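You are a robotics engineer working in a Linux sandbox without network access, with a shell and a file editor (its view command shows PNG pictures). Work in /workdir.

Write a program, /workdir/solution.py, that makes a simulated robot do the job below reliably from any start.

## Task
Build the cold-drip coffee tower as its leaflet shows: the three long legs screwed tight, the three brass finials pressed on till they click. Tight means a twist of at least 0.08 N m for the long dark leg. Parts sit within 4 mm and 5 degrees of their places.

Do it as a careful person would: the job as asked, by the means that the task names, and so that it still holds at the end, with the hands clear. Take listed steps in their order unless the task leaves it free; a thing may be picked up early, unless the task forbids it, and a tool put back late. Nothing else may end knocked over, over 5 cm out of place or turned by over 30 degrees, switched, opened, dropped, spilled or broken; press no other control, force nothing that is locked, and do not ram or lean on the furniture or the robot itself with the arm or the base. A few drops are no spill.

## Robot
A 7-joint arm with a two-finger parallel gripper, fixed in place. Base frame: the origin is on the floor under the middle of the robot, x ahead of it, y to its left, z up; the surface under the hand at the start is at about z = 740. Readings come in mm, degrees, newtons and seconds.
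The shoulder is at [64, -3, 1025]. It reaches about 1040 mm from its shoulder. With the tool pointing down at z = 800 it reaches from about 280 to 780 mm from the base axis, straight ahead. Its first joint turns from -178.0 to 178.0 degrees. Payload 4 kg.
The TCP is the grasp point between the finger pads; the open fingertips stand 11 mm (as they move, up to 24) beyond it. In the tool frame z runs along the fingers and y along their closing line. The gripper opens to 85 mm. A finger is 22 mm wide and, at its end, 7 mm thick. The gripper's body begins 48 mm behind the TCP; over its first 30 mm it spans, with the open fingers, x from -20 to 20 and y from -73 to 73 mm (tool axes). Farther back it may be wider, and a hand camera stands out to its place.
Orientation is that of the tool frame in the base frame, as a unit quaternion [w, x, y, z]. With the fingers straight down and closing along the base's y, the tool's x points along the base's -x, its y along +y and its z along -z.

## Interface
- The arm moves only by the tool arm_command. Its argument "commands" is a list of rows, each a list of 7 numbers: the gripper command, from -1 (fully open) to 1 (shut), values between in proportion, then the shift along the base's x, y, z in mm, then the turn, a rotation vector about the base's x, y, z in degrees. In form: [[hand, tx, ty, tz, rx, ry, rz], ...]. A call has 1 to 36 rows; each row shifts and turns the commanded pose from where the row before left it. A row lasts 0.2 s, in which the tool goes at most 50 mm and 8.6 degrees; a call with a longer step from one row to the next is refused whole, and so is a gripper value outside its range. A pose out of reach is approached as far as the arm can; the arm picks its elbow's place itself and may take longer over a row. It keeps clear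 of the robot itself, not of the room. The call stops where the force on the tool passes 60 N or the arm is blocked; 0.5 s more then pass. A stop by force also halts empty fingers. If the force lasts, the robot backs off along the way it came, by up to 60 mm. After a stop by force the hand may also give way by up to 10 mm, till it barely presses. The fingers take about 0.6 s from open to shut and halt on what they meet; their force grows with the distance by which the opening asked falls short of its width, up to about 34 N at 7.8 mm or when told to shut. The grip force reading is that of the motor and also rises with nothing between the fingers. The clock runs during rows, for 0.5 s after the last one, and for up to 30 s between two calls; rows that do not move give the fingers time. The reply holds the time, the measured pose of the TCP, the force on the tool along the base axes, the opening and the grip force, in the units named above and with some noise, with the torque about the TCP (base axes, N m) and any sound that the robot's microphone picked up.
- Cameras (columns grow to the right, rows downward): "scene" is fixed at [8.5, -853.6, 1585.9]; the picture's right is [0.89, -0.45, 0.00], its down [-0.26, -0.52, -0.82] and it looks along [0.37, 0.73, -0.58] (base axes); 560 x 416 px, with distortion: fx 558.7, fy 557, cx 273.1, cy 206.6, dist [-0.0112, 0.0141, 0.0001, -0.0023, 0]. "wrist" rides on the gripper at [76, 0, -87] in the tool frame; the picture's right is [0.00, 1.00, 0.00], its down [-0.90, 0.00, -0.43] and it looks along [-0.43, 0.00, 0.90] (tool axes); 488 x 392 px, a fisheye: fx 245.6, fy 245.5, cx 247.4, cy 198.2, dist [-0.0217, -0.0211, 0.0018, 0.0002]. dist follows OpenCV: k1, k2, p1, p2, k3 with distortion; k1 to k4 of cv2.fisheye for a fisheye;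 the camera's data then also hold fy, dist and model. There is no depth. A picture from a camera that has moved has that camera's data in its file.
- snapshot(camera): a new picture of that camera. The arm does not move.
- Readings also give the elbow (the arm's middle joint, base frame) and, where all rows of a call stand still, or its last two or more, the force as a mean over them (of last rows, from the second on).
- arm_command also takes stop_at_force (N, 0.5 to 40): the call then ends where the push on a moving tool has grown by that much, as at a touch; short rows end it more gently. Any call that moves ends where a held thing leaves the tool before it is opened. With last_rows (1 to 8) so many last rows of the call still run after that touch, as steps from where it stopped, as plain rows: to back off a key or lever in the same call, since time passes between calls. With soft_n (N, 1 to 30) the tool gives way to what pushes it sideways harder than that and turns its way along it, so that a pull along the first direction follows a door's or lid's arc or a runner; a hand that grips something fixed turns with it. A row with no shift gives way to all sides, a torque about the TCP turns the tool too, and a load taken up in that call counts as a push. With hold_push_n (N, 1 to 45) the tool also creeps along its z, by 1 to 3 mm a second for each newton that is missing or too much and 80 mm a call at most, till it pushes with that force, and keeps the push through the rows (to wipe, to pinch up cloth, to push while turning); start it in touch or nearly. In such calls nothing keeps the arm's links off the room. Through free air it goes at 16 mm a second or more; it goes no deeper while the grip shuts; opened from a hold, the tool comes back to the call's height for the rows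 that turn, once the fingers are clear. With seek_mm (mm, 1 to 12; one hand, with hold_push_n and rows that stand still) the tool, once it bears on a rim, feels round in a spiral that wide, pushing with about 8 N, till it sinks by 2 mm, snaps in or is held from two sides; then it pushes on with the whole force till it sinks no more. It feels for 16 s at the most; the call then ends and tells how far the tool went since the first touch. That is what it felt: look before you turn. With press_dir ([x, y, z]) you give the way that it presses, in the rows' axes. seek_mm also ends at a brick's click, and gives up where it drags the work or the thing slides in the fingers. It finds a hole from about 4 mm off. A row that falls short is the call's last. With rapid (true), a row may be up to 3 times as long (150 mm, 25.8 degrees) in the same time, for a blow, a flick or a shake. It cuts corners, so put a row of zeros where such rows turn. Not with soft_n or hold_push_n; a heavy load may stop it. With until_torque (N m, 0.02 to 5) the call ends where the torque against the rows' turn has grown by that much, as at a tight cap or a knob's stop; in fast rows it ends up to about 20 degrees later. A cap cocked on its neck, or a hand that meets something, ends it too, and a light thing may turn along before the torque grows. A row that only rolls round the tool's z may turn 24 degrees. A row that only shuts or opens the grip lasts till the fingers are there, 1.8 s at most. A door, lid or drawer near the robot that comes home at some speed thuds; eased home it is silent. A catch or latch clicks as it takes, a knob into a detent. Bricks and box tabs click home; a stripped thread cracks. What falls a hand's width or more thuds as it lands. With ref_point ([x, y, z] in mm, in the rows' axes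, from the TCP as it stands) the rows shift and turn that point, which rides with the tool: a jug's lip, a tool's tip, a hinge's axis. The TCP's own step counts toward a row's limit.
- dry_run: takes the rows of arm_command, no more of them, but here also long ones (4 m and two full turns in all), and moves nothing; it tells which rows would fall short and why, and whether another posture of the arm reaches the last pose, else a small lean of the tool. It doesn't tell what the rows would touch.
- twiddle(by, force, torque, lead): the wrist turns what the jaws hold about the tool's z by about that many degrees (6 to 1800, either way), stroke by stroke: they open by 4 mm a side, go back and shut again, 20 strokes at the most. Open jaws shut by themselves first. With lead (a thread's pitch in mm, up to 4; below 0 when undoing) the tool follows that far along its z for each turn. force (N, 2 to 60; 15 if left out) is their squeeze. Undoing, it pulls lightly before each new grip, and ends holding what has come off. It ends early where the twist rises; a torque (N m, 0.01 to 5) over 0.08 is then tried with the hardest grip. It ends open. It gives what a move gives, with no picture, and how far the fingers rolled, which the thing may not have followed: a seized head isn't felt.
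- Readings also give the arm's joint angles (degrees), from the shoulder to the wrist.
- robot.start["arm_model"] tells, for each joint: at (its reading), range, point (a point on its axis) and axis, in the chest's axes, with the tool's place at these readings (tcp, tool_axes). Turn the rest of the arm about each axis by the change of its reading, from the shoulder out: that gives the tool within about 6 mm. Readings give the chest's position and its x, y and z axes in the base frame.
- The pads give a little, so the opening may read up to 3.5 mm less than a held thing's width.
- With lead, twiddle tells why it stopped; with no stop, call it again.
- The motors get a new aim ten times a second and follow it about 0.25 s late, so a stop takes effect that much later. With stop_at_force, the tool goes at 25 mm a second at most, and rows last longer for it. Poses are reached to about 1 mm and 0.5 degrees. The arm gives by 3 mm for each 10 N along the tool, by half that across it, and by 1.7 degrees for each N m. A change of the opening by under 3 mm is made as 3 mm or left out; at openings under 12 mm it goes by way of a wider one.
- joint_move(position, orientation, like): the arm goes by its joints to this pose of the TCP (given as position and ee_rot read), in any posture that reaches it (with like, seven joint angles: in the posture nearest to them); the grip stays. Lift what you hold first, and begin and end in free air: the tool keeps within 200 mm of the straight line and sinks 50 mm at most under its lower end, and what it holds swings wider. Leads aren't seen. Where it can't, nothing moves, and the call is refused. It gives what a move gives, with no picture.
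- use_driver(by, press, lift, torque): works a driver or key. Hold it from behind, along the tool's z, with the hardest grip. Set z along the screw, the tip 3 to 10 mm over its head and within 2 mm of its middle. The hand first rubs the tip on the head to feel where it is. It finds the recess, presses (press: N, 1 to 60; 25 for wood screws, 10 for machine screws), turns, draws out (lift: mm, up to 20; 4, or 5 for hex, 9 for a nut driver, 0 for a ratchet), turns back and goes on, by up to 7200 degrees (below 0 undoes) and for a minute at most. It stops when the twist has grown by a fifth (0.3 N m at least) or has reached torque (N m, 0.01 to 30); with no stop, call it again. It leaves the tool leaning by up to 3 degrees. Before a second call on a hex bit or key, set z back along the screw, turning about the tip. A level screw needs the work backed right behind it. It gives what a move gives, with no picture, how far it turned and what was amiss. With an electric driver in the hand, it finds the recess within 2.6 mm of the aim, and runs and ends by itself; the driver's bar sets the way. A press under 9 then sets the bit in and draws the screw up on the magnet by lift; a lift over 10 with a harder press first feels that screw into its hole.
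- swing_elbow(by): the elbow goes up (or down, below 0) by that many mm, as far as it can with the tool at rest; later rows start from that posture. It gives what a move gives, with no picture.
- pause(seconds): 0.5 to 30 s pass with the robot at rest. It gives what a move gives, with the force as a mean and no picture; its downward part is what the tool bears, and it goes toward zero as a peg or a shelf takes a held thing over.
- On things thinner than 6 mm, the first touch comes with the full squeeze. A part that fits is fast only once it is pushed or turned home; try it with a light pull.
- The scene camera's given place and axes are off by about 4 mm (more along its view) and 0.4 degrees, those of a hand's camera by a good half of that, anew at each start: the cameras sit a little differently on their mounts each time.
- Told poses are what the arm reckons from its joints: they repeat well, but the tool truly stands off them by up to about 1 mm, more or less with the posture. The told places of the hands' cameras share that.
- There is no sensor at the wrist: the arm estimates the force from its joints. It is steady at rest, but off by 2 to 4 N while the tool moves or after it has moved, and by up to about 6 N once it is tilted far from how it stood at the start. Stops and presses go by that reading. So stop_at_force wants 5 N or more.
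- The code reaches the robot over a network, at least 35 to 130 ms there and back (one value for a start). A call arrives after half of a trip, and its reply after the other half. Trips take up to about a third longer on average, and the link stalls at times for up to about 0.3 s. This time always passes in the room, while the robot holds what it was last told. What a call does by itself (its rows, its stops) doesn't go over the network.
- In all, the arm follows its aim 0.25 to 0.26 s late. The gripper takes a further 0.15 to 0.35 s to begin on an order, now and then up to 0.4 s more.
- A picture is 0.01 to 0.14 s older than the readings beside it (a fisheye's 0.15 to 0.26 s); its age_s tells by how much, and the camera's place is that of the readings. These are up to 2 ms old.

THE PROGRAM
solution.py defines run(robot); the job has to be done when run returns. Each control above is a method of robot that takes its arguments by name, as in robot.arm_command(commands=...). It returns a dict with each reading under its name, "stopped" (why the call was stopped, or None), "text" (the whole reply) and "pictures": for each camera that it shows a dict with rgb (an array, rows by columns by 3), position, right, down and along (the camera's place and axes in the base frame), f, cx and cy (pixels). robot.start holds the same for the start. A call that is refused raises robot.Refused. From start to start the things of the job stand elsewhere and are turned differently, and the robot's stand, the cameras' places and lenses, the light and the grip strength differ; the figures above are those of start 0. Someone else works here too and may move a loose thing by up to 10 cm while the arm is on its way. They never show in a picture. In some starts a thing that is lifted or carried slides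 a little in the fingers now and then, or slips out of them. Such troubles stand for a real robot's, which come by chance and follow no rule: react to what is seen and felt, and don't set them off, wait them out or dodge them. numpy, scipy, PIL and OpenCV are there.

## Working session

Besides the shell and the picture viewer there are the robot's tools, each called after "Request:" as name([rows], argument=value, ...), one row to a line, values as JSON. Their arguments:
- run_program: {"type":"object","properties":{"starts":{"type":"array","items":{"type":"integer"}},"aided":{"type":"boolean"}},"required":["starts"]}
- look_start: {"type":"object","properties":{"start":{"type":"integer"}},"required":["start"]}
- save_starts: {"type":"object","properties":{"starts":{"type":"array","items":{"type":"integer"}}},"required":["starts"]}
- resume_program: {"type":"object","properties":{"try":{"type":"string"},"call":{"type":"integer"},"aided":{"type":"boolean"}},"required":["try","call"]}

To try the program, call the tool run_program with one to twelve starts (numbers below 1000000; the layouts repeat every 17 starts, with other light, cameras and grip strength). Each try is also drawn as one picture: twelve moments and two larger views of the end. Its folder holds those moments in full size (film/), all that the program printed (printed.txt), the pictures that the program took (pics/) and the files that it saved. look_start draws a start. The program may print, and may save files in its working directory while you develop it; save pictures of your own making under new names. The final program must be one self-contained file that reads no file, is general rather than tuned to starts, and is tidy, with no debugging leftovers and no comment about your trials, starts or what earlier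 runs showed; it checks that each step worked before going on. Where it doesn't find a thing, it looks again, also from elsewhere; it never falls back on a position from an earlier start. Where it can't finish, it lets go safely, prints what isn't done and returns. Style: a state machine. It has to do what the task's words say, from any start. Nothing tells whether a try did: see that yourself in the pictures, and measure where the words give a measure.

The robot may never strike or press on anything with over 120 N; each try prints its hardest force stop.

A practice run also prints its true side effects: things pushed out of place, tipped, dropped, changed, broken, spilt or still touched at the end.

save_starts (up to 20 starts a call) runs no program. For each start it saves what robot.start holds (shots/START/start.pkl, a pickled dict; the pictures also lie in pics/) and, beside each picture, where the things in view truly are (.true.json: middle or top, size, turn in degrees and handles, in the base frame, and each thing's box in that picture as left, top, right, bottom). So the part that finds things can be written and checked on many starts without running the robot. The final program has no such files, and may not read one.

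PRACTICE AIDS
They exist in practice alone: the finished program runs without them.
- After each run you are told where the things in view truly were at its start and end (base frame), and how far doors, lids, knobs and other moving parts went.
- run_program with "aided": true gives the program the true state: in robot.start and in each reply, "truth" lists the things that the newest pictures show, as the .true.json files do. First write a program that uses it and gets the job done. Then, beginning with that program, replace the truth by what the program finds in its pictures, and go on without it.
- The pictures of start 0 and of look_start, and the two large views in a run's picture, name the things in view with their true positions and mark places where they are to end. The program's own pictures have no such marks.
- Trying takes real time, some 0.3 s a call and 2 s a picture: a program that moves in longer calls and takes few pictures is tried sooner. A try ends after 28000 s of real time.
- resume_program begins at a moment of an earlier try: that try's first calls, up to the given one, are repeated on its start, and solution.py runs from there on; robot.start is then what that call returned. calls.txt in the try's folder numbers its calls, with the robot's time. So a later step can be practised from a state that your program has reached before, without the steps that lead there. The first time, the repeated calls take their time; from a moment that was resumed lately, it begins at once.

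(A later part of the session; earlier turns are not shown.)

```bash
cd /workdir; cat src/c_sight.py src/d_arm.py
```

```text
# ---------------------------------------------------------------- seeing

def ramp(x, nothing, full):
    return np.clip((x - nothing) / (full - nothing), 0, 1)


def ridge(x):
    return cv2.morphologyEx(x, cv2.MORPH_TOPHAT, cv2.getStructuringElement(cv2.MORPH_ELLIPSE, (13, 13)))


# How much a pixel has of each colour, from log(red / green), log(blue / green) and log(brightness),
# all taken against the green of the table.
COLOURS = {
    "table": lambda r, b, v: ramp(np.hypot(r, b), 0.08, 0.045),
    "red": lambda r, b, v: ramp(r, 0.52, 0.7),
    "blue": lambda r, b, v: ramp(b, 0.2, 0.34) * ramp(r, 0.12, 0.0),
    "green": lambda r, b, v: ramp(-r - b, 0.06, 0.17) * ramp(b, 0.0, -0.03),
    "white": lambda r, b, v: ramp(r, 0.06, 0.11) * ramp(r, 0.29, 0.23) * ramp(b, -0.07, -0.02) * ramp(v, -0.08, 0.1),
    "brass": lambda r, b, v: ramp(b, -0.03, -0.1) * ramp(r, 0.04, 0.1) * ramp(r, 0.42, 0.33),
    "shiny brass": lambda r, b, v: ramp(b, -0.03, -0.1) * ramp(r, 0.42, 0.33),
    "gold": lambda r, b, v: ramp(b, -0.03, -0.1) * ramp(r + 0.4 * b, 0.195, 0.16),
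    "wood": lambda r, b, v: ramp(b, -0.07, -0.13) * ramp(r, 0.16, 0.23) * ramp(r, 0.42, 0.35) * ramp(v, -0.9, -0.6),
    "walnut": lambda r, b, v: ramp(r, 0.29, 0.36) * ramp(r, 0.8, 0.68) * ramp(v, 0.05, -0.15),
    "grey": lambda r, b, v: ramp(r, 0.05, 0.1) * ramp(r, 0.33, 0.27) * ramp(b, -0.08, -0.01) * ramp(v, 0.25, 0.05),
    "steel": lambda r, b, v: ramp(r, 0.08, 0.12) * ramp(r, 0.33, 0.27) * ramp(b, -0.07, -0.02),
    "dark": lambda r, b, v: ramp(v, -0.05, -0.3) * ramp(r, 0.12, 0.22),
    "black": lambda r, b, v: ramp(v, -0.55, -0.8) * ramp(r, 0.38, 0.3),
    "glass": lambda r, b, v: ramp(b, 0.04, 0.065) * ramp(r, 0.135, 0.09),
    "wire": lambda r, b, v: ramp(np.maximum(ridge(v), ridge(-v)), 0.08, 0.2),
    "red line": lambda r, b, v: ramp(ridge(r), 0.04, 0.13) * ramp(b, -0.09, -0.03),
    "blue line": lambda r, b, v: ramp(ridge(b - r / 2), 0.05, 0.14) * ramp(b, 0.0, 0.06),
}


def sample(image, pixels, interpolation=cv2.INTER_LINEAR):
    pixels = np.asarray(pixels, np.float32)
    return cv2.remap(image, pixels[..., 0], pixels[..., 1], interpolation)


def opponents(rgb):
    return np.stack([rgb[..., 0] - rgb[..., 1], rgb[..., 2] - rgb[..., 1], rgb.mean(-1)], -1)


class View:
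    """One picture of the wrist camera."""

    def __init__(self, picture, table_colour):
        self.picture = picture
        left, _, right = np.linalg.svd(np.array([picture["right"], picture["down"], picture["along"]], float).T)
        self.told = Pose(picture["position"], left @ right)
        self.camera = self.told
        rgb = picture["rgb"].astype(np.float32)
        soft = cv2.GaussianBlur(rgb, (0, 0), 0.7)
        red, green, blue = soft.transpose(2, 0, 1)
        table = (green > 1.06 * red) & (green > blue) & (green > 50)
        self.table_colour = np.median(soft[table], 0) if table.sum() > 4000 else table_colour
        self.hue = opponents(np.log((soft + 4) / (self.table_colour + 4))).astype(np.float16)
        rows, columns = np.indices(green.shape)
        self.open = np.zeros(green.shape, np.float32)
        self.open[3:-3, 3:-3] = (np.hypot(columns - picture["cx"], rows - picture["cy"]) < 0.96 * picture["f"])[3:-3, 3:-3]
        self.colours = {}

    def mount(self, error):
        """Allows for the camera sitting off its told place by a shift and a turn."""
        self.camera = self.told @ Pose(error[:3], turn(error[3:]))

    def project(self, points, camera=None):
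        x, y, z = np.moveaxis((camera or self.camera).inverse()(points), -1, 0)
        radius = np.hypot(x, y) + 1e-9
        angle = np.minimum(np.arctan2(radius, z), 1.5)
        k, square = self.picture["dist"], angle * angle
        scale = angle * (1 + square * (k[0] + square * (k[1] + square * (k[2] + square * k[3])))) / radius
        return np.stack([self.picture["f"] * x * scale + self.picture["cx"],
                         self.picture["fy"] * y * scale + self.picture["cy"]], -1)

    def hide(self, pose, solids):
        """Marks what these solids cover as unseen."""
        for solid in solids:
            points = pose(solid.skin(6.0))
            points = points[self.camera.inverse()(points)[:, 2] > 25]
            if len(points) > 2:
                hull = cv2.convexHull(np.round(self.project(points)).astype(np.int32))
                cv2.fillConvexPoly(self.open, hull, 0)
                cv2.polylines(self.open, [hull], True, 0, 5)

    def without(self, things):
        """The view with what these things cover marked as unseen."""
        view = copy(self)
        view.open = self.open.copy()
        for thing in things:
            view.hide(thing.pose, thing.kind.solids)
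        return view

    def colour(self, name, pixels):
        """How much of that colour there is at the pixels, from 0 to 1."""
        if name.startswith("not "):
            return 1 - self.colour(name[4:], pixels)
        if name not in self.colours:
            self.colours[name] = np.uint8(255 * COLOURS[name](*self.hue.astype(np.float32).transpose(2, 0, 1)))
        return sample(self.colours[name], pixels) / np.float32(255)

    def shows(self, points):
        return sample(self.open, self.project([points]))[0] > 0.99


class Chart:
    """The colours that several views show on level planes over a square patch of the table."""

    def __init__(self, views, centre, reach, cell=2.0):
        self.views, self.cell, self.layers = views, cell, {}
        count = 4 * int(np.ceil(reach / cell / 2))
        self.xy = self.grid(count) + np.asarray(centre)[:2]

    def grid(self, count):
        steps = (np.arange(count) - (count - 1) / 2) * self.cell
        return np.stack(np.meshgrid(steps, steps, indexing="ij"), -1)

    def layer(self, colour, z):
        """The mean of a colour over the views, and where any view shows that plane."""
        if (colour, z) not in self.layers:
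            coarse = cv2.resize(self.xy, None, fx=0.25, fy=0.25)
            points = np.dstack([coarse, np.full(coarse.shape[:2], z)])
            total = weights = 0
            for view in self.views:
                nearness = (400 / np.linalg.norm(points - view.camera.p, axis=-1)) ** 4
                lookup = cv2.resize(np.dstack([view.project(points), nearness]).astype(np.float32), None, fx=4, fy=4)
                weight = sample(view.open, lookup[..., :2]) * lookup[..., 2]
                total = total + weight * view.colour(colour, lookup[..., :2])
                weights = weights + weight
            seen = (weights > 0.03).astype(np.float32)
            self.layers[colour, z] = np.array([seen * total / (weights + 1e-6), seen])
        return self.layers[colour, z]

    def likeness(self, kind, z, yaw):
        """For each cell, how well a thing of that kind standing there would explain the colours; 1 is very well."""
        likeness = 1.0
        for colour, height, region, share in kind.clues:
            kernel = region(self.grid(2 * int((kind.reach + 36) / self.cell) + 1) @ turn(UP * yaw)[:2, :2])
            margin = min(np.argmax(edge) for edge in (kernel.any(0), kernel.any(1), kernel.any(0)[::-1], kernel.any(1)[::-1]))
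            kernel = kernel[margin:len(kernel) - margin, margin:len(kernel) - margin].astype(np.float32)
            likeness = likeness * agreement(*(cv2.filter2D(plane, -1, kernel / kernel.sum(), borderType=cv2.BORDER_CONSTANT)
                                              for plane in self.layer(colour, z + height)), share)
        return likeness

    def paint_likeness(self, kind, pose):
        """The same for a part in any pose, shifted from the origin to each cell."""
        likeness = 1.0
        for colour, points, share in Thing(kind, pose).paint:
            cells = np.round(pose(points) / self.cell).astype(int)
            total = sum(np.roll(self.layer(colour, k * self.cell), (-i, -j), (1, 2)) for i, j, k in cells)
            likeness = likeness * agreement(*total / len(cells), share)
        return likeness

    def peaks(self, poses, scores, count, apart, allowed):
        """The likeliest places, as (likeness, pose), from a map of scores for each pose."""
        best, which = np.zeros(self.xy.shape[:2]), np.zeros(self.xy.shape[:2], int)
        for k, score in enumerate(scores):
            which[score > best] = k
            best = np.maximum(best, score)
        best, found = best * allowed, []
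        for _ in range(count):
            cell = np.unravel_index(best.argmax(), best.shape)
            found.append((float(best[cell]), poses[which[cell]].moved((*self.xy[cell], 0))))
            best = best * (np.linalg.norm(self.xy - self.xy[cell], axis=-1) > apart)
        return found

    def find(self, kind, count=1, z=None, yaws=None, allowed=True):
        z = kind.rests_at if z is None else z
        yaws = np.arange(0.0, max(kind.turns, 1), 6.0) if yaws is None else yaws
        return self.peaks([standing(0, 0, z, yaw) for yaw in yaws], (self.likeness(kind, z, yaw) for yaw in yaws),
                          count, kind.reach + 8, allowed)

    def find_fallen(self, kind, poses, count=1, allowed=True, earlier=None):
        """The same for parts in any of the poses; what looked like one in the `earlier` chart does not count."""
        def news(pose):
            old = cv2.dilate(earlier.paint_likeness(kind, pose), np.ones((3, 3))) if earlier else 0
            return self.paint_likeness(kind, pose) - old
        return self.peaks(poses, map(news, poses), count, 30, allowed)


def agreement(amount, seen, share):
    """About 1 where the amount of a colour reaches the share that it should have of what is seen."""
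    met = np.maximum(amount, 0) / np.maximum(seen, 0.5) / share
    return np.minimum(met, 0.8 + 0.2 * met)


def blocked(points, eye, things):
    """Which of the points are hidden from the eye by the things."""
    steps = np.r_[2:60:2.5, 60:240:5]
    rays = points[:, None] + unit(eye - points)[:, None] * steps[:, None]
    low, high = rays.min((0, 1)) - 120, rays.max((0, 1)) + 120
    hidden = np.zeros(len(points), bool)
    for thing in things:
        if (thing.pose.p > low).all() and (thing.pose.p < high).all():
            local = thing.pose.inverse()(rays)
            for solid in thing.kind.solids:
                hidden |= solid.hides(local).any(1)
    return hidden


def find_edges(view, pixels, normals, colour, search):
    """How far along each normal the edge of that colour lies, in pixels, and whether there is one."""
    steps = np.arange(-search - 5, search + 5.1, 0.5)
    line = pixels[:, None] + steps[:, None] * normals[:, None]
    along = normals[:, None, ::-1] * (1, -1)
    level = np.mean([sample(view.picture["rgb"], line + k * along, cv2.INTER_CUBIC) for k in (-1, 0, 1)], 0) / view.table_colour
    contrast = opponents(np.log(level + 0.05) if colour == "shiny brass" else level) * (1, 1, 0.35)
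    member = np.mean([view.colour(colour, line + k * along) for k in (-1, 0, 1)], 0)
    if colour.endswith("line"):
        tint = contrast[..., 0] if colour == "red line" else contrast[..., 1] - contrast[..., 0] / 2
        strength = np.maximum(gaussian_filter1d(tint, 3) - gaussian_filter1d(tint, 8), 0)
        belief = member
    else:
        strength = np.linalg.norm(gaussian_filter1d(contrast, 1.6, axis=1, order=1), axis=2)
        belief = np.maximum(np.roll(member, 4, 1) - np.roll(member, -4, 1), 0)
    peak = (strength >= np.roll(strength, 1, 1)) & (strength > np.roll(strength, -1, 1)) & (np.abs(steps) <= search)
    best = (peak * (belief + 0.15) * np.sqrt(strength) * (1 - 0.3 * (steps / (search + 5)) ** 2)).argmax(1)
    best, row = np.clip(best, 1, len(steps) - 2), np.arange(len(pixels))
    before, at, after = (strength[row, best + k] for k in (-1, 0, 1))
    offsets = steps[best] + 0.25 * (before - after) / np.minimum(before - 2 * at + after, -1e-9)
    found = peak[row, best] & (at > np.where(belief[row, best] > 0.25, 0.004, 0.015))
    return np.where(found, offsets, 0.0), found


@dataclass
class Match:
    """What fitting outlines to pictures gave: the things' shift, the camera's, and the points looked for and met."""
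    change: Pose
    mount: np.ndarray
    shown: int
    met: int
    closeness: float

    def reaches(self, share=0.5):
        return self.met >= max(10, share * self.shown)


def match(views, things, others, pivot, spread, searches=(8, 5, 3, 2), mount_spread=(0,) * 6):
    """Shifts and turns a group of things about `pivot` till their outlines lie on the edges in the views.

    `spread` tells how far the group may be off, along and about the pivot's axes.
    """
    spread = np.r_[spread, mount_spread, 0.3]
    free, x = np.flatnonzero(spread), np.zeros(13)

    def change(state):
        return pivot @ Pose(state[:3], turn(state[3:6])) @ pivot.inverse()

    def pixels_of(view, points, state):
        return view.project(change(state)(points), view.camera @ Pose(state[6:9], turn(state[9:12])))

    for search in searches:
        slopes, offsets, shown = [np.zeros((0, len(free)))], [[]], 0
        for view in views:
            eye = change(x).inverse()(view.camera.p)
            for thing in things:
                for outline in thing.outlines:
                    points, along, out = outline.edge(thing.pose.inverse()(eye))
                    if not len(points):
                        continue
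                    points, along, out = thing.pose(points), along @ thing.pose.R.T, out @ thing.pose.R.T
                    pixels = pixels_of(view, points, x)
                    normals = unit(pixels_of(view, points + 0.1 * along, x) - pixels)[:, ::-1] * (1, -1)
                    normals *= np.sign(((pixels_of(view, points + 0.1 * out, x) - pixels) * normals).sum(1))[:, None]
                    visible = sample(view.open, pixels[None])[0] > 0.99
                    if visible.any():
                        visible &= ~blocked(points + out, eye, [t for t in (*things, *others) if t is not thing])
                    offset, found = find_edges(view, pixels, normals, outline.colour, search)
                    slope = [((pixels_of(view, points, x + 0.01 * step) - pixels) * normals).sum(1) / 0.01
                             for step in np.eye(13)[free[:-1]]]
                    swells = np.full(len(points), float(not isinstance(outline, Band)))
                    slopes.append(np.array([*slope, swells]).T[visible & found])
                    offsets.append((offset - swells * x[12])[visible & found])
                    shown += int(visible.sum())
        slopes, offsets, step = np.vstack(slopes), np.concatenate(offsets), np.zeros(len(free))
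        for scale in np.linspace(search / 2, max(0.5, search / 6), 6):
            weighted = slopes.T / (1 + ((offsets - slopes @ step) / scale) ** 2)
            step = np.linalg.solve(weighted @ slopes + np.diag(spread[free] ** -2.0),
                                   weighted @ offsets - x[free] / spread[free] ** 2)
        x[free] += step
    misses = np.abs(offsets - slopes @ step)
    return Match(change(x), x[6:12], shown, int((misses < 1.0).sum()), float(np.exp(-misses ** 2 / 0.8).sum()))


# ---------------------------------------------------------------- moving

SHOULDER = np.array([60.0, 0.0, 1025.0])
UPPER_ARM, FOREARM, WRIST_TO_TCP = 420.8, 314.3, 309.5
CAMERA = np.array([76.0, 0.0, -87.0])
WIDE_OPEN = 85.0
CARRYING, EMPTY_HANDED = 27.0, 135.0


def posture(position, axes):
    """The seven joint angles, with the elbow up, for tool positions and axes (which broadcast)."""
    wrist = position - WRIST_TO_TCP * axes[..., 2] - SHOULDER
    distance, azimuth = np.linalg.norm(wrist, axis=-1), bearing(wrist)
    elbow = np.arccos(np.clip((distance ** 2 - UPPER_ARM ** 2 - FOREARM ** 2) / (2 * UPPER_ARM * FOREARM), -1, 1))
    shoulder = np.arccos(wrist[..., 2] / distance) - np.arctan2(FOREARM * np.sin(elbow), UPPER_ARM + FOREARM * np.cos(elbow))
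    forearm = heading(azimuth) * np.sin(shoulder + elbow)[..., None] + UP * np.cos(shoulder + elbow)[..., None]
    side = heading(azimuth + 90)
    x, z, under = axes[..., 0], axes[..., 2], np.cross(side, forearm)
    twist = np.arctan2(-(z * side).sum(-1), (z * under).sum(-1))
    bend = np.arccos(np.clip((z * forearm).sum(-1), -1, 1))
    hinge = side * np.cos(twist)[..., None] + under * np.sin(twist)[..., None]
    roll = np.arctan2((x * hinge).sum(-1), (x * np.cross(z, hinge)).sum(-1))
    return np.stack([azimuth, *np.degrees([shoulder, 0 * elbow, elbow, twist, bend, roll])], -1)


def slack(position, axes):
    """By how many degrees the tightest joint stays inside its working range; below 0 is out of reach."""
    _, _, _, elbow, twist, bend, roll = np.moveaxis(posture(position, axes), -1, 0)
    return np.min([elbow - 22, 142 - elbow, 112 - bend, bend - 12, 120 - np.abs(twist), 168 - np.abs(roll)], axis=0)


def forearm_skin(positions, axes):
    """Points on the underside of the forearm, for each tool pose."""
    azimuth, shoulder = posture(positions, axes).T[:2]
    pitch = np.radians(shoulder)[:, None]
    elbow = SHOULDER + UPPER_ARM * (heading(azimuth) * np.sin(pitch) + UP * np.cos(pitch))
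    wrist = positions - WRIST_TO_TCP * axes[:, :, 2]
    side = heading(azimuth + 90)
    under = unit(np.cross(side, wrist - elbow))
    return np.stack([wrist + share * (elbow - wrist) + 58 * (side * x + under * y)
                     for share in np.linspace(0, 0.8, 12) for x, y, _ in heading(np.arange(0, 181, 30))], 1)


def gaps(points, things):
    """For each solid of the things: how far points (..., N, 3) lie beside it and above it."""
    middle = points.mean(-2)[..., :2]
    for thing in things:
        for pose, solid in thing.obstacles():
            if solid.beside(pose.inverse()(np.insert(middle, 2, pose.p[2], axis=-1))).min() < 190:
                local = pose.inverse()(points)
                yield solid.beside(local), local[..., 2] - solid.high


def crowding(points, things):
    """A cost for how near the points come to things; 100 or more where they would touch."""
    cost = np.zeros(points.shape[:-2])
    for beside, above in gaps(points, things):
        gap = np.maximum(beside, above).min(-1)
        cost += 6 * np.maximum(1 - gap / 18, 0) ** 2 + 100 * (gap < 2.4)
    return cost


def pose_costs(poses, body, things, rise=0.0):
    """How unfit each tool pose is, for reach (also when raised by `rise`) and for room; 100 or more is impossible."""
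    places, axes = np.array([pose.p for pose in poses]), np.array([pose.R for pose in poses])
    room = np.minimum(slack(places, axes), slack(places + rise * UP, axes))
    cost = 100.0 * (room < 1) + 3 * np.maximum(1 - room / 22, 0) ** 2 + (posture(places, axes)[:, 6] / 100) ** 2
    usable = cost < 100
    if usable.any():
        places, axes = places[usable], axes[usable]
        points = places[:, None] + body @ axes.transpose(0, 2, 1)
        cost[usable] += (crowding(points, things) + crowding(forearm_skin(places, axes), things)
                         + 100 * (points[..., 2].min(1) < TABLE + 0.5))
    return cost


def split_axes(pose):
    """A tool pose as distance and azimuth from the shoulder, roll, and the swing of the fingers off the vertical."""
    azimuth = bearing(pose.p - SHOULDER)
    axes = turn(-UP * azimuth) @ pose.R
    swing = unit(np.cross(-UP, axes[:, 2])) * np.degrees(np.arccos(np.clip(-axes[2, 2], -1, 1)))
    return np.r_[np.linalg.norm((pose.p - SHOULDER)[:2]), azimuth, bearing((turn(-swing) @ axes)[:, 0]), swing]


def route(start, goal, body, things, floor):
    """Poses that take `body` (points in the tool's frame) over the things to `goal`, `floor` or more over the table.

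    None if there are none.
    """
    if slack(goal.p, goal.R) < -10:
        return None
    first, last = split_axes(start), split_axes(goal)
    count = int(max(np.linalg.norm(goal.p - start.p) / 14, np.linalg.norm((last - first)[2:]) / 5, 3)) + 1
    index = np.arange(count)
    for inward in (0, 70, 140, 210):
        course = first + np.outer(index / index[-1], last - first)
        course[:, 0] -= inward * np.sin(np.pi * index / index[-1]).clip(0) ** 0.6
        places = SHOULDER * (1, 1, 0) + heading(course[:, 1]) * course[:, :1]
        axes = np.array([turn(UP * c[1]) @ turn(c[3:]) @ pointing_down(c[2]) for c in course])
        points = places[:, None] + body @ axes.transpose(0, 2, 1)
        lowest = points[..., 2].min(1)
        needed = TABLE + 15 - lowest
        for beside, above in gaps(points, things):
            needed = np.maximum(needed, np.where(beside < 12, 14 - above, 0).max(1))
        wished = np.maximum(needed, TABLE + floor - lowest)
        wished = (wished - 20 * np.maximum(np.abs(index[:, None] - index) - 2, 0)).max(1)
        wished = np.max([wished, start.p[2] - 20 * index, goal.p[2] - 20 * index[::-1]], 0)
        levels = wished[:, None] - np.arange(0, 300, 5)
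        possible = (slack(places[:, None] + levels[..., None] * UP, axes[:, None]) > 0) & (levels >= needed[:, None])
        if possible[1:].any(1).all():
            heights = np.where(possible.any(1), levels[index, possible.argmax(1)], start.p[2])
            return [Pose(place + z * UP, R) for place, z, R in zip(places, heights, axes)] + [goal]
    return None


class Arm:
    """The robot's controls, with the latest reading and what it has heard."""

    def __init__(self, robot):
        self.robot, self.reading = robot, robot.start
        self.asked = WIDE_OPEN
        self.heard, self.knocks = "", 0

    @property
    def pose(self):
        w, x, y, z = self.reading["ee_rot"]
        return Pose(self.reading["position"], Rotation.from_quat([x, y, z, w]).as_matrix())

    @property
    def opening(self):
        return self.reading["opening"]

    @property
    def force(self):
        return np.array(self.reading["wrist_force"])

    def note(self, reading):
        self.reading = reading
        self.heard += str(reading.get("heard") or "")

    def send(self, steps, **options):
        """Runs steps of shift and turn with the grip as it is; tells why they were stopped, if they were."""
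        hand = float(np.clip(1 - 2 * self.asked / WIDE_OPEN, -1, 1))
        rows = [[hand, *map(float, step)] for step in steps]
        for first in range(0, len(rows), 36):
            self.note(self.robot.arm_command(commands=rows[first:first + 36], **options))
            if self.reading["stopped"]:
                break
        return self.reading["stopped"]

    def rest(self, rows=2, **options):
        return self.send(np.zeros((rows, 6)), **options)

    def grip(self, opening):
        self.asked = min(opening, WIDE_OPEN)
        self.rest(1)

    def steps_to(self, poses, pace):
        """Steps through the poses, with a halt at each sharp corner."""
        steps, here, direction = [], self.pose, np.zeros(3)
        for pose in poses:
            step = np.r_[pose.p - here.p, turn_vector(pose.R @ here.R.T)]
            if steps and unit(step[:3]) @ direction < 0.7:
                steps.append(np.zeros(6))
            count = int(max(np.linalg.norm(step[:3]) / pace, np.linalg.norm(step[3:]) / 8)) + 1
            steps += [step / count] * count
            here, direction = pose, unit(step[:3])
        return steps

    def follow(self, poses, pace=30.0):
        """Moves through free air."""
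        if self.send(self.steps_to(poses, pace) + [np.zeros(6)]):
            self.knocks += "force" in self.reading["stopped"]
            raise Trouble(f"the arm was stopped on its way: {self.reading['stopped']}")
        if np.linalg.norm(self.pose.p - poses[-1].p) > 12:
            raise Trouble("the arm fell short of its aim")

    def rise(self, height, pace=15.0):
        """Goes straight up, by that much or as far as the arm reaches."""
        here, heights = self.pose, np.linspace(0, height, 12)
        within = slack(here.p + np.outer(heights, UP), here.R) > -3
        self.follow([here.moved(heights[within].max(initial=0) * UP)], pace)

    def settle(self, target, point=(0, 0, 0)):
        """Corrects till that point of the tool's frame is where it would be with the tool at `target`."""
        for _ in range(8):
            error, twist = target(point) - self.pose(point), turn_vector(target.R @ self.pose.R.T)
            askew = np.linalg.norm(twist) > 0.6
            if np.linalg.norm(error * (1, 1, 0.4)) < 0.35 and not askew:
                return
            step = np.r_[target.p - self.pose.p, twist] if askew else np.r_[error, 0, 0, 0]
            count = int(max(np.linalg.norm(step[:3]) / 15, np.linalg.norm(step[3:]) / 5)) + 1
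            self.send([step * (1.0 if count > 1 else 0.7) / count] * count + [np.zeros(6)])

    def feel(self, shift, force=7.0, pace=1.0):
        """Moves by `shift` or till something is touched; tells whether it was."""
        count = int(np.linalg.norm(shift) / pace) + 1
        return bool(self.send([np.r_[np.asarray(shift) / count, 0, 0, 0]] * count, stop_at_force=force))

    def press(self, force):
        self.rest(8, hold_push_n=force, press_dir=[0, 0, -1])

    def ease_off(self):
        """Takes back what the arm still presses down with."""
        self.send([(0, 0, 0.3 * max(self.force[2] - 2, 0), 0, 0, 0)])

    def twiddle(self, angle, torque):
        """Turns what stands between the fingers down its thread; tells how far, and whether the twist rose."""
        self.note(self.robot.twiddle(by=angle, force=20, torque=torque, lead=1.0))
        self.asked = self.opening
        return self.reading["fingers rolled"], "twist" in str(self.reading["stopped"])

    def raise_elbow(self):
        if abs(self.reading["joint angles"][2]) > 20:
            self.note(self.robot.swing_elbow(by=300))

    def unfold(self, pose):
        """Goes by the joints to the pose, in the posture that the rest of the job uses."""
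        x, y, z, w = Rotation.from_matrix(pose.R).as_quat().tolist()
        self.note(self.robot.joint_move(position=pose.p.tolist(), orientation=[w, x, y, z],
                                        like=posture(pose.p, pose.R).tolist()))
```

```bash
cd /workdir; cat src/e_scene.py
```

```text
# ---------------------------------------------------------------- the tower, and what is where

@dataclass
class Step:
    """A part, its place in the base's frame, how deep it goes into its seat, and the step whose part seats it."""
    kind: Kind
    place: tuple
    entry: float
    host: int = None


STEPS = [
    *(Step(LEG, (*stud, 23), 12) for stud in STUDS),
    Step(BEAKER, (0, 0, 23), 8),
    Step(RED_LID, (0, 0, 92), 6, 3),
    Step(PLATE, (0, 0, 138), 26),
    Step(CYLINDER, (0, 0, 126), 20, 5),
    Step(FILTER, (0, 0, 130), 54, 6),
    *(Step(POST, (*stud, 146), 18, k) for k, stud in enumerate(STUDS)),
    Step(PLATE, (0, 0, 231), 19),
    *(Step(FINIAL, (*stud, 239.5), 11, 8 + k) for k, stud in enumerate(STUDS)),
    Step(TANK, (0, 0, 223), 16, 11),
    Step(BLUE_LID, (0, 0, 297), 6, 15),
    Step(VALVE, (0, 0, 224.5), 88, 16),
]


def overlap(part, things):
    """The share of a part's skin that would lie well inside the table or inside the things."""
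    skin = part.skin
    inside = skin[:, 2] < TABLE - 3
    for thing in things:
        for solid in thing.kind.solids:
            inside |= solid.hides(thing.pose.inverse()(skin), 3)
    return inside.mean()


class Scene:
    """The base, the parts built onto it, those still loose, and the other things on the table."""

    def __init__(self):
        self.base, self.built, self.loose, self.others = None, [], [], []
        self.table, self.bare, self.ghosts, self.barred = None, None, [], []
        self.first_views, self.first_table, self.counted = [], None, []
        self.upset = {}  # the kinds of which a part has got away, each with where it was last known to be

    @property
    def tower(self):
        return [self.base, *self.built] if self.base else []

    @property
    def step(self):
        return STEPS[len(self.built)]

    @property
    def host(self):
        return None if self.step.host is None else self.built[self.step.host]

    def things(self, but=()):
        return [thing for thing in self.tower + self.loose + self.others if thing not in but]

    def seat(self):
        """Where the next part belongs."""
        pose = self.base.pose @ Pose(self.step.place)
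        if not self.host:
            return pose
        return pose.moved((self.host.pose.p - pose.p) * (1, 1, 0) * (0.5 if self.host.kind is PLATE else 1))

    def in_seat(self, part):
        return part.kind is self.step.kind and np.linalg.norm(part.pose.p - self.seat().p) < 10

    def lacks(self, kind):
        """How many parts of that kind are neither built in nor known."""
        return sum(step.kind is kind for step in STEPS) - sum(thing.kind is kind for thing in self.things())

    def twins(self, part):
        return [thing for thing in self.things(but=[part]) if thing.kind is part.kind]

    def wants(self, part):
        """Whether a part of that kind is lacking, and this one is not known already."""
        return self.lacks(part.kind) > 0 and part.apart_from(self.twins(part))

    def fit(self, views, group, spread, searches=(9, 5, 3, 2), pivot=None, others=None):
        """Fits the outlines of a group of things, with a wide search and with a narrow one, and keeps the better."""
        last, others = group[-1], others or self.things(but=group)
        if last.kind in SEATED and self.in_seat(last):
            group = [replace(last, shown_by=SEATED[last.kind])]
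        spread = np.multiply(spread, (1, 1, 1, 1, 1, len(group) > 1 or last.kind.turns > 0 or 45 < last.pose.tilt < 135))
        return max((match(views, group, others, pivot or standing(*last.middle), spread, way)
                    for way in (searches, (3, 2, 2))), key=lambda result: result.met)

    def refine(self, views, thing, spread=(8, 8, 0, 0, 0, 4), searches=(9, 5, 3, 2), share=0.5):
        """Moves a thing to where the views show it; tells whether they show that share of its outline."""
        result = self.fit(views, [thing], spread, searches)
        if result.reaches(share):
            thing.pose = result.change @ thing.pose
        return result.reaches(share)

    def follow_tower(self, views, searches=(9, 5, 3, 2)):
        """Moves the tower to where the views show its upper parts; tells whether they do."""
        level = max(thing.pose.p[2] for thing in self.tower) - 100
        upper = [thing for thing in self.tower if thing.pose.p[2] + thing.kind.height > level]
        result = self.fit(views, upper, (8, 8, 0, 0, 0, 4), searches)
        if result.reaches():
            for thing in self.tower:
                thing.pose = result.change @ thing.pose
        return result.reaches()

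    def find_tower(self, views):
        """Searches the views for the tower, by its top plate or else by its base."""
        top = [thing for thing in self.tower if thing.kind in (BASE, PLATE)][-1]
        likeness, pose = Chart(views, top.pose.p, 260, 3.0).find(top.kind, z=top.pose.p[2])[0]
        if likeness < 0.3:
            return False
        change = pose @ top.pose.inverse()
        for thing in self.tower:
            thing.pose = change @ thing.pose
        return self.follow_tower(views, (14, 9, 5, 3, 2))

    def room(self, xy, but=()):
        """How far places on the table lie from all known things."""
        return np.min([thing.beside(xy) for thing in self.things(but)], axis=0)

    def was_clear(self, xy, kind):
        """Which places were bare table at the start, or white worktop, on which only a white part would not show."""
        green, seen = self.first_table.layer("table", TABLE)
        white = self.first_table.layer("white", TABLE)[0] * (kind is not FILTER)
        cells = (xy - self.first_table.xy[0, 0]) / self.first_table.cell
        return sample(cv2.blur(seen - green - white, (7, 7)), cells[..., ::-1]) < 0.25

    def vacant(self, xy, kind, holders):
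        """Which places within reach a part of that kind may have got to, and have not been searched in vain."""
        vacant = (self.room(xy, but=holders) > 4) & (np.linalg.norm(xy - SHOULDER[:2], axis=-1) < 950)
        if kind in self.counted:
            vacant &= self.was_clear(xy, kind) | np.any([holder.beside(xy) < 16 for holder in holders], axis=0)
        for ghost in self.ghosts:
            vacant &= (ghost.kind is not kind) | (np.linalg.norm(xy - ghost.mark[:2], axis=-1) > 16)
        return vacant

    def nearest_views(self, views, thing, within=np.inf):
        distances = {view: np.linalg.norm(view.camera.p - thing.middle) for view in views if view.shows([thing.middle])[0]}
        return [view for view in sorted(distances, key=distances.get)[:3] if distances[view] < within]

    def find_others(self, views):
        """Charts the table, and finds the rack, the stand and the leaflet on it."""
        self.table = Chart(views, self.base.pose.p, 600, 4.0)
        facing = self.base.pose.yaw + np.arange(-30, 31, 3)
        for kind, yaws in ((RACK, None), (STAND, None), (LEAFLET, facing)):
            likeness, pose = self.table.find(kind, yaws=yaws)[0]
            if likeness > 0.4:
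                self.others = [thing for thing in self.others if thing.kind is not kind] + [Thing(kind, pose)]
                self.refine(self.nearest_views(views, self.others[-1]), self.others[-1], share=0.38)

    def note_rest(self):
        """Notes the frame on which the two plates lie side by side."""
        ends = [thing.pose((*PLATE_SLAB.centre, 0)) for thing in self.loose if thing.kind is PLATE]
        if len(ends) == 2 and abs(np.linalg.norm(ends[1] - ends[0]) - 170) < 15:
            self.others.append(Thing(REST, standing(*np.mean(ends, 0)[:2], TABLE, bearing(ends[1] - ends[0]))))

    def note_start(self, views):
        """Notes how the table looks without the parts, and of which kinds all have been found."""
        self.first_views = [view.without(self.loose) for view in views]
        self.first_table = Chart(self.first_views, self.base.pose.p, 600, 4.0)
        self.counted = [kind for kind in PAINT if not self.lacks(kind)]

    def lose(self, part):
        self.loose = [thing for thing in self.loose if thing is not part]
        self.upset[part.kind] = part.middle

    def rule_out(self, part):
        """Notes that a closer look has not shown the part where it was thought to be."""
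        self.lose(part)
        self.ghosts.append(part)

    def take_stock(self, views):
        """Forgets the loose things that the views show to be gone, and searches them for those that are lacking."""
        for thing in self.loose:
            result = self.fit(self.nearest_views(views, thing, 560), [thing], (4, 4, 0, 0, 0, 2))
            if result.shown >= 25 and not result.reaches(0.38):
                self.lose(thing)
        for kind in self.upset:
            for _ in range(self.lacks(kind)):
                self.find_fallen(views, kind)
        self.find_missing(views)

    def find_missing(self, views):
        """Searches the views for the parts that are neither built in nor known."""
        views = [view.without(thing for thing in self.built if thing.kind in (PLATE, LEG, POST)) for view in views]
        fine, coarse = (Chart(views, self.base.pose.p, 560, cell) for cell in (2.0, 4.0))
        for kind in (PLATE, LEG, POST, VALVE, RED_LID, BLUE_LID, CYLINDER, FILTER, BEAKER, TANK, FINIAL):
            wanted = self.lacks(kind)
            if wanted <= 0:
                continue
            chart = coarse if kind is PLATE else fine
            holders = [thing for thing in self.others if thing.kind is HOLDERS.get(kind)]
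            for likeness, pose in chart.find(kind, wanted + 2, allowed=self.vacant(chart.xy, kind, holders)):
                thing = Thing(kind, pose)
                if (likeness > 0.3 and self.refine(self.nearest_views(views, thing), thing, searches=(6, 4, 2), share=0.38)
                        and self.wants(thing) and self.room(thing.middle, but=holders) > 4):
                    self.loose.append(thing)

    def boards(self):
        """The flat things that a part can fall onto, each with the height of its top."""
        return {thing: thing.pose.p[2] + BOARDS[thing.kind] for thing in self.things()
                if thing.kind in BOARDS and thing.pose.tilt < 5}

    def identify(self, views, part):
        """Finds which way up a part is that may have fallen; tells how well the views agree with that, up to 1."""
        kind, boards, twins = part.kind, self.boards(), self.twins(part)
        if not views:
            return 0.0
        mark, size = part.mark, max(kind.height, kind.reach)
        chart = Chart([view.without(twin for twin in twins if kind is not PLATE) for view in views], mark, size + 40, 1.5)
        levels = {TABLE} | {top for board, top in boards.items() if board is not part and board.beside(mark) < 0.7 * size}
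        at_rest, crowded = (0, *TILTS[kind]), self.room(mark, but=[part]) < size + 5
        propped = PROPPED if crowded and kind is not PLATE else ()
        nearby = np.linalg.norm(chart.xy - mark[:2], axis=-1) < 25
        guesses = []
        for tilt, level in product((*at_rest, *propped), levels):
            poses = attitudes(kind, tilt, level, 5 if tilt in at_rest else 9)
            for sector in np.array_split(poses, min(len(poses), 8)):
                likeness, pose = chart.find_fallen(kind, sector, allowed=nearby)[0]
                guesses.append((likeness * (1 if tilt in at_rest else 0.85), pose, tilt in at_rest))
        guesses.sort(key=lambda guess: -guess[0])
        results, others = [], self.things(but=[part])
        flat = (1.0, (4, 4, 0, 0, 0, 8), (9, 5, 3, 2))
        free = (0.85, (8, 8, 12, 12, 12, 8), (26, 18, 12, 7, 4, 2)) if kind is PLATE else (0.85, (4, 4, 4, 5, 5, 8), flat[2])
        for likeness, pose, rests in guesses[:32]:
            trial = Thing(kind, pose, kind.outlines + ENDS.get(kind, []))
            if likeness >= 0.6 * guesses[0][0]:
                for weight, spread, searches in [flat] * rests + [free] * int(crowded or kind is PLATE):
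                    result = self.fit(views, [trial], spread, searches, others=others)
                    trial.pose = result.change @ trial.pose
                    fitting = result.closeness / (result.shown + 10) / (1 + 10 * overlap(trial, others))
                    results.append((weight * np.sqrt(likeness) * fitting * trial.apart_from(twins), trial.pose))
        score, part.pose = max(results, key=lambda result: result[0])
        part.straighten()
        return score

    def on_table(self, xy):
        """Which places lie within the table's outline."""
        bare = cv2.erode(np.uint8(self.table.layer("table", TABLE)[0] > 0.7), np.ones((7, 7)))
        return Delaunay(self.table.xy[bare > 0][::7]).find_simplex(xy) >= 0

    def find_fallen(self, views, kind):
        """Searches the views for a part that has got away, among what was not there at the start."""
        boards = self.boards()
        known = [thing for thing in self.built + self.loose if thing not in boards] + [b for b in boards if b.kind is REST]
        masked = [view.without(known) for view in views]
        areas = [(self.base.pose.p, 560, (TABLE, TABLE + 20))]
        areas += [(board.pose.p, 120, (top,)) for board, top in boards.items() if top > TABLE + 40]
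        guesses = []
        for centre, reach, levels in areas:
            chart, earlier = (Chart(some, centre, reach, 3.0) for some in (masked, self.first_views))
            poses = [pose for tilt, level in product((0, *TILTS[kind]), levels) for pose in attitudes(kind, tilt, level, 7.5)]
            holders = self.built + [board for board in boards if board.kind is not kind]
            expected = 1 / (1 + (np.linalg.norm(chart.xy - self.upset[kind][:2], axis=-1) / 350) ** 2)
            guesses += chart.find_fallen(kind, poses, 3, expected * self.vacant(chart.xy, kind, holders), earlier)
        guesses = [guess for guess in sorted(guesses, key=lambda guess: -guess[0])[:3] if guess[0] > 0.1]
        parts = [Thing(kind, pose) for _, pose in guesses]
        scores = [self.identify(self.nearest_views(views, part), part) * np.sqrt(likeness) * self.wants(part)
                  for part, (likeness, _) in zip(parts, guesses)]
        if max(scores, default=0) > 0.2:
            self.loose.append(parts[np.argmax(scores)])

    def note_bare_table(self):
        """Notes where the table is bare, or will be once the small parts are taken off it."""
        covered = [thing.beside(self.table.xy) < 14 for thing in self.loose if thing.kind is not PLATE]
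        self.bare = np.max([self.table.layer("table", TABLE)[0], *covered], axis=0)

    def has_room(self, part, pose):
        """Whether the part would lie on bare table in that pose, clear of all other things."""
        there = Thing(part.kind, pose)
        return self.room(there.skin, but=[part]).min() > 15 and self.bare[there.beside(self.table.xy) < 20].mean() > 0.9

    def free_spots(self, part):
        """Bare places on the table that are well within reach, the best first."""
        xy, reach = self.table.xy, part.kind.reach
        room, distance = self.room(xy, but=[part]) - reach, np.linalg.norm(xy - SHOULDER[:2], axis=-1)
        bare, wider = (cv2.blur(self.bare, (size, size)) for size in (int(reach / 2 + 15), 55))
        cost = (np.linalg.norm(xy - part.middle[:2], axis=-1) / 10 + np.maximum(80 - room, 0) + 60 * (1 - wider)
                + np.abs(distance - distance.clip(350 if part.upright else 540, 600)) + 1000 * ((bare < 0.9) | (room < 20)))
        for _ in range(10):
            if cost.min() < 1000:
                spot = xy[np.unravel_index(cost.argmin(), cost.shape)]
                cost = cost + 1000 * (np.linalg.norm(xy - spot, axis=-1) < 60)
                yield standing(*spot, TABLE)
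```

```bash
cd /workdir; cat src/f_plan.py; ls dev runs
```

```text
# ---------------------------------------------------------------- choosing a grip

ALL_ROUND = tuple(range(0, 360, 15))
LEANS = (0, 8, -8, 15, -15, 22, -22, 30, -30, 38, -38, 45, -45, 53, -53, 60)
HEADROOM, SLIDE, ASKEW = 35.0, 18.0, 13.0
TOPPLING = 72.0  # a lid let go at this tilt falls right side up


@dataclass
class Grip:
    """A way to hold a thing at some tilt: its point between the pads, and how far under that the fingertips go."""
    middle: tuple
    depth: float
    width: float
    play: float = 18.0
    yaws: tuple = ALL_ROUND
    cost: float = 0.0
    tilt: float = 0.0
    aside: float = 0.0
    roll: float = 0.0

    def tool(self, yaw, lean):
        """The tool's pose in the thing's frame, with the pads' lowest corner at that depth and their width centred."""
        axes, a, side = pointing_down(yaw, lean), np.radians(abs(lean)) + 1e-9, 1 if lean >= 0 else -1
        behind = self.depth * np.tan(a)
        ahead = min(self.depth / np.tan(a), 22 / np.cos(a) - behind)
        corner = -self.depth * UP + heading(yaw) * (self.aside - side * (ahead - behind) / 2)
        level = tipped(-self.tilt).moved(self.middle) @ Pose((0, 0, 0), turn([self.roll, 0, 0]))
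        return level @ Pose(corner - axes @ (-11 * side, 0, fingertips(self.width)), axes)


def along(heights, depth, width, play=18.0, cost=0.0):
    """Grips at these heights on a part's axis, the favourite first."""
    return [Grip((0, 0, z), depth, width, play, cost=cost + 0.7 * k) for k, z in enumerate(heights)]


GRIPS = {
    LEG: along([98], 19, 18, 20), POST: along([68], 19, 18, 20), BEAKER: along([64], 12, 57.5), TANK: along([69], 12, 60),
    CYLINDER: along([45], 15, 46), RED_LID: along([12], 4.5, 57.5), BLUE_LID: along([12], 4.5, 60),
    FILTER: along([63], 6, 13, 20), VALVE: along([98], 7, 18, 20),
    FINIAL: along([9], 6.4, 19, 16) + [Grip((0, 0, 9), 5.8, 19, 12, cost=9, aside=aside) for aside in (-6, 0, 6)],
    PLATE: [Grip((0, y, 4), depth, 52, 14, (yaw,), cost) for y in (-48.2, 48.2) for yaw in (0, 180)
            for depth, cost in ((8, 0.0), (3, 4.0))] + [Grip((-35.6, 0, 5), 4.3, 28, 12, (yaw,), 3.0) for yaw in (90, 270)],
}
LYING_GRIPS = {
    LEG: along([80, 55, 100, 25], 7.5, 18, 14), POST: along([55, 70, 35, 18], 7.5, 18, 14), BEAKER: along([48, 30], 12, 57.5),
    TANK: along([52, 34], 12, 60), CYLINDER: along([46], 10, 46), FINIAL: along([12], 7.5, 18.5, 14),
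    FILTER: along([63], 5, 13, 14) + along([36, 22], 8, 3, 20, cost=9),
    VALVE: along([96], 7.5, 18, 14) + along([70, 50], 4.5, 5, 18, cost=9) + along([32, 18], 7, 5, 18, cost=9),
}
INVERTED_GRIPS = {
    LEG: along([17], 19, 18, 20), POST: along([17], 19, 18, 20),
    BEAKER: along([20], 12, 57.5), TANK: along([26], 12, 60), CYLINDER: along([9], 8, 46), FINIAL: along([7], 7, 18.5, 14),
    RED_LID: along([10.5], 3.5, 57.5), BLUE_LID: along([10.5], 3.5, 60), VALVE: [Grip((0, 0, 65), 6, 5, aside=-8)],
}


def grips_for(part):
    tilt = part.pose.tilt
    if part.upright:
        return GRIPS[part.kind]
    table, yaws = (LYING_GRIPS, (0,)) if tilt < 135 else (INVERTED_GRIPS, ALL_ROUND)
    sides = (0, 180, 90, 270) if part.kind is FINIAL and tilt < 135 else (0, 180)
    grips = [replace(grip, tilt=tilt, yaws=np.add(yaws, side)) for grip in table.get(part.kind, ()) for side in sides]
    shallow = [replace(grip, depth=grip.depth - 2.3, cost=grip.cost + 3)
               for grip in grips if grip.width > 10 and part.pose(grip.middle)[2] > TABLE + 15]
    rolled = [replace(grip, roll=roll, depth=grip.depth - 4.5, play=grip.play - 4, cost=grip.cost + 6)
              for grip in grips for roll in (12, -12) if tilt < 135 and grip.width > 15]
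    return grips + shallow + rolled


@dataclass
class Plan:
    """The grip, the tool's pose in the part's frame, and the part's pose in the frame of the place that it goes to."""
    grip: Grip
    tool: Pose
    rest: Pose
    way_out: np.ndarray = None


def barred(scene, tool):
    """A cost for a way down on which the fingers have met something before."""
    return 100.0 * any(np.linalg.norm(tool.p - other.p) < 30 and np.linalg.norm(turn_vector(tool.R @ other.R.T)) < 25
                       for other in scene.barred)


def clutter(scene, part, grip, tool):
    """A cost for a way down where the table beside a plate was not seen to be bare."""
    if part.kind is not PLATE:
        return 0.0
    outward = unit(part.pose.R @ np.multiply(grip.middle, (1, 1, 0)))
    spot = tool((0, 0, fingertips(grip.width))) + outward * (grip.width / 2 + grip.play / 2 + 6)
    near = np.linalg.norm(scene.table.xy - spot[:2], axis=-1) < 8
    return 6.0 * (scene.table.layer("table", TABLE + 4)[0][near].sum() < 0.25 * near.sum())


def hover(part, grip):
    """The way from the grip up to where the fingers are over the part."""
    return (part.skin[:, 2].max() - part.pose(grip.middle)[2] + grip.depth + 15) * UP


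def laden(part, hold, opening):
    """Points on the hand and on the part in it, also where the part would be after sliding in the fingers."""
    skin = skin_of(part.kind.solids)
    return np.vstack([skin_of(hand_solids(opening)), hold(skin), hold(skin - SLIDE * UP)])


def pick_costs(part, grip, lean, things):
    tools = [grip.tool(yaw, lean) for yaw in grip.yaws]
    points = tools[0].inverse()(skin_of(part.kind.solids, 4.0))
    if not part.upright and any(solid.hides(points).any() for solid in hand_solids(grip.width + 3)):
        return np.full(len(tools), 100.0)
    return pose_costs([part.pose @ tool for tool in tools], skin_of(hand_solids(grip.width + grip.play)), things,
                      hover(part, grip)[2] + 5)


def can_be_gripped(part, things, leans=LEANS, limit=100):
    return any(pick_costs(part, grip, lean, things).min() < limit for lean in leans for grip in grips_for(part))


def boxed_in(scene, part):
    """Whether the tower, as it will stand when the part's turn comes, keeps the hand off the part."""
    before = STEPS[:max(k for k, step in enumerate(STEPS) if step.kind is part.kind)]
    tower = [scene.base] + [Thing(step.kind, scene.base.pose @ Pose(step.place)) for step in before]
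    return not can_be_gripped(part, tower + scene.others, LEANS[:9], 9)


def way_out(scene, part, plan):
    """The level shift that takes a part out from under the tower's plates, before it can be lifted; None if there is none."""
    skin, things = part.skin, scene.things(but=[part])
    roofs = [thing for thing in scene.built if thing.kind is PLATE and thing.pose.p[2] > skin[:, 2].min() + 40]
    if scene.in_seat(part) or all(roof.beside(skin).min() > 2 for roof in roofs):
        return np.zeros(3)
    ways, hand = list(heading(np.array(ALL_ROUND))), skin_of(hand_solids(plan.grip.width))
    for length in range(10, 180, 10):
        poses = [part.pose.moved(length * way + 8 * UP) for way in ways]
        costs = pose_costs([pose @ plan.tool for pose in poses], hand, things) if ways else []
        ways = [way for way, pose, cost in zip(ways, poses, costs)
                if cost < 100 and overlap(Thing(part.kind, pose), things) <= overlap(part, things)]
        for way in ways:
            if all(roof.beside(skin + length * way).min() > 14 for roof in roofs):
                return length * way
    return None


def make_plan(scene, part, place, rests, entry=0.0):
    """The best way to take a part to a place, in one of the poses `rests`; None if there is none."""
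    everything = scene.things(but=[part])
    things = [thing for thing in everything if not (entry and thing is scene.host and thing.kind in (BEAKER, TANK))]
    nearby = [thing for thing in things if np.linalg.norm((thing.middle - part.middle)[:2]) < 180]
    options = []
    for lean, grip in product(LEANS, grips_for(part)):
        if options and min(option[0] for option in options) < abs(lean) / 8 + grip.cost:
            continue
        tools = [grip.tool(yaw, lean) for yaw in grip.yaws]
        ends = [rest @ tools[0] for rest in rests]
        slant = max(abs(lean), 180 - ends[0].tilt)
        if slant > 63:
            continue
        picks = pick_costs(part, grip, lean, things if np.linalg.norm(part.pose.p - place.p) < 10 else everything)
        if picks.min() >= 100:
            continue
        places = pose_costs([place @ end for end in ends], skin_of(hand_solids(grip.width + 10)), things,
                            HEADROOM + max(entry, part.kind.height - grip.middle[2]))
        for tool, pick in zip(tools, picks):
            cost = pick + places.min() + grip.cost + slant / 8
            cost += clutter(scene, part, grip, part.pose @ tool) + barred(scene, part.pose @ tool)
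            if cost < 100:
                cost += 3 * blocked(part.middle[None], (part.pose @ tool)(CAMERA) + hover(part, grip), nearby)[0]
                options.append((cost, Plan(grip, tool, ends[places.argmin()] @ tool.inverse())))
    for _, plan in sorted(options, key=lambda option: option[0])[:12]:
        above = (place @ plan.rest @ plan.tool).moved((entry + HEADROOM) * UP)
        plan.way_out, body = way_out(scene, part, plan), laden(part, plan.tool.inverse(), plan.grip.width)
        if plan.way_out is not None and route(part.pose.moved(plan.way_out) @ plan.tool, above, body, everything, CARRYING):
            return plan
    return None


def plan_to_seat(scene, part):
    """A part that is picked up lying is held askew, and so let go a little over its seat."""
    rests = [standing(0, 0, 0, spin) for spin in ((0,) if part.kind.turns else ALL_ROUND)]
    return make_plan(scene, part, scene.seat().moved(0 if part.upright else ASKEW * UP), rests, scene.step.entry)


def can_be_stood_up(part, things):
    """Whether the hand can come at a lying part from its top end, with the camera uppermost."""
    return pick_costs(part, replace(grips_for(part)[0], yaws=(180,)), 45, things).min() < 4


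def plan_to_table(scene, part):
    """A free spot and a plan that put the part down upright, or else so that it can be turned up next."""
    kind, things = part.kind, scene.things(but=[part])
    if not can_be_gripped(part, things):
        return None, None
    lying = TILTS[kind][0] if kind in LYING_GRIPS else TOPPLING
    tilts = [0] if part.upright else [0, lying] if part.pose.tilt < 135 else [lying, 180]
    for tilt, spot in product([tilt for tilt in tilts if tilt or kind is not VALVE], scene.free_spots(part)):
        rests = [kind.resting(tilt, yaw) for yaw in ALL_ROUND]
        if tilt in TILTS[kind]:
            rests = [rest for rest in rests
                     if scene.has_room(part, spot @ rest) and can_be_stood_up(Thing(kind, spot @ rest), things)]
        elif boxed_in(scene, Thing(kind, spot)):
            continue
        plan = make_plan(scene, part, spot.moved((8 if 0 < tilt < 180 else 4) * UP), rests) if rests else None
        if plan:
            return spot, plan
    return None, None


def push_starts(scene, part, way):
    """Poses from which the shut fingers can push the part that way, the best first."""
    skin, hand = part.skin, skin_of(hand_solids(0))
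    in_line = skin[np.abs((skin - part.middle) @ heading(way + 90)) < 11]
    behind = part.middle + (((in_line - part.middle) @ heading(way)).min() - 17) * heading(way)
    heights = np.arange(in_line[:, 2].min() + 2, in_line[:, 2].max() - 4, 7)[:4]
    starts, costs = [], []
    for (level, z), yaw, lean in product(enumerate(heights), range(0, 360, 30), (0, 15, 30, 45, 60)):
        tool = Pose((*behind[:2], 0), pointing_down(yaw, lean)) @ Pose((0, 0, -fingertips(0)))
        starts.append(tool.moved((z - tool(hand)[:, 2].min()) * UP))
        costs.append(level + lean / 8 + barred(scene, starts[-1]))
    costs = costs + pose_costs(starts, hand, scene.things(), 40) if starts else []
    return [starts[k] for k in np.argsort(costs)[:16] if costs[k] < 60]


def is_freed(scene, part, there):
    """Whether the part could be taken up after a push to `there`."""
    after = copy(scene)
    after.loose = [there if thing is part else thing for thing in scene.loose]
    return plan_to_table(after, there)[1] is not None


def plan_push(scene, part):
    """Where the shut fingers start, and the stroke that pushes the part to where it can be gripped, or else lies freest."""
    things, hand = scene.things(but=[part]), skin_of(hand_solids(0))
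    starts = {way: push_starts(scene, part, way) for way in ALL_ROUND}
    best, most_room, trials = None, scene.room(part.skin, but=[part]).mean() + 6, 0
    for length, way in product(range(10, 170, 10), ALL_ROUND):
        if not starts[way]:
            continue
        there, shift = Thing(part.kind, part.pose.moved(length * heading(way))), (length + 8) * heading(way)
        costs = pose_costs([start.moved(shift) for start in starts[way]], hand, things)
        free = (overlap(Thing(part.kind, there.pose.moved(UP)), things) <= overlap(part, things) + 0.01
                and scene.on_table(there.skin[:, :2] + 25 * heading(way)[:2]).all())
        starts[way] = [start for start, cost in zip(starts[way], costs) if free and cost < 60]
        if starts[way] and length >= 30 and trials < 8 and can_be_gripped(there, things, (0, 22, -22, 45, -45), 6):
            trials += 1
            if is_freed(scene, part, there):
                return starts[way][0], shift
        room = scene.room(there.skin, but=[part]).mean()
        if starts[way] and room > most_room:
            best, most_room = (starts[way][0], shift), room
    return best
dev:
arm0.py
bench.py
brief.sh
build.sh
bundle.py
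calls.py
cmp.sh
col.py
collect1.py
common.py
crops.py
data.py
drop.py
drop2.py
drop2_tail.py
drop_tail.py
dump018.py
ed.py
flip.py
flip_tail.py
hook.py
lab.py
lim_tail.py
m1.py
m2.py
meas.py
mkcases.py
mkset.py
mkset_f.py
nip.py
nip_tail.py
old7.py
p.sh
pics.py
q.py
reg.py
replay.py
sol.py
sol_018.py
src_v1
src_v2
src_v3
src_v4
src_v5
src_v6
src_v8
t1.py
t10.py
t11.py
t12.py
t13.py
t14.py
t15.py
t16.py
t17.py
t18.py
t19.py
t2.py
t20.py
t21.py
t22.py
t23.py
t24.py
t25.py
t26.py
t27.py
t28.py
t3.py
t30.py
t31.py
t32.py
t33.py
t34.py
t35.py
t36.py
t37.py
t38.py
t39.py
t4.py
t40.py
t41.py
t42.py
t43.py
t5.py
t50.py
t51.py
t52.py
t53.py
t54.py
t55.py
t6.py
t7.py
t8.py
t9.py
v.py

runs:
011_start0
011_start1
011_start2
011_start3
011_start4
011_start5
011_start6
011_start7
011_start8
012_start10
012_start11
012_start12
012_start13
012_start14
012_start15
012_start16
012_start9
013_start0
014_start0
015_start0
015_start1
015_start2
015_start3
015_start5
015_start8
016_start0
016_start1
016_start2
016_start3
016_start4
016_start5
016_start8
016_start9
017_start0
017_start1
017_start4
017_start5
017_start8
017_start9
018_start10
018_start2
018_start6
018_start7
019_start10
019_start11
019_start2
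019_start3
019_start6
019_start7
020_start12
020_start13
020_start14
020_start15
020_start16
020_start3
021_start1
021_start13
021_start4
021_start9
022_start0
023_start14
023_start8
024_start0
024_start1
024_start4
024_start5
024_start8
024_start9
025_start1
025_start12
025_start16
025_start3
025_start4
025_start8
027_start10
027_start11
027_start13
027_start15
027_start2
027_start7
028_start16
028_start4
029_start0
029_start14
029_start3
029_start5
029_start6
029_start9
030_start17
030_start18
030_start21
030_start22
030_start25
030_start26
```

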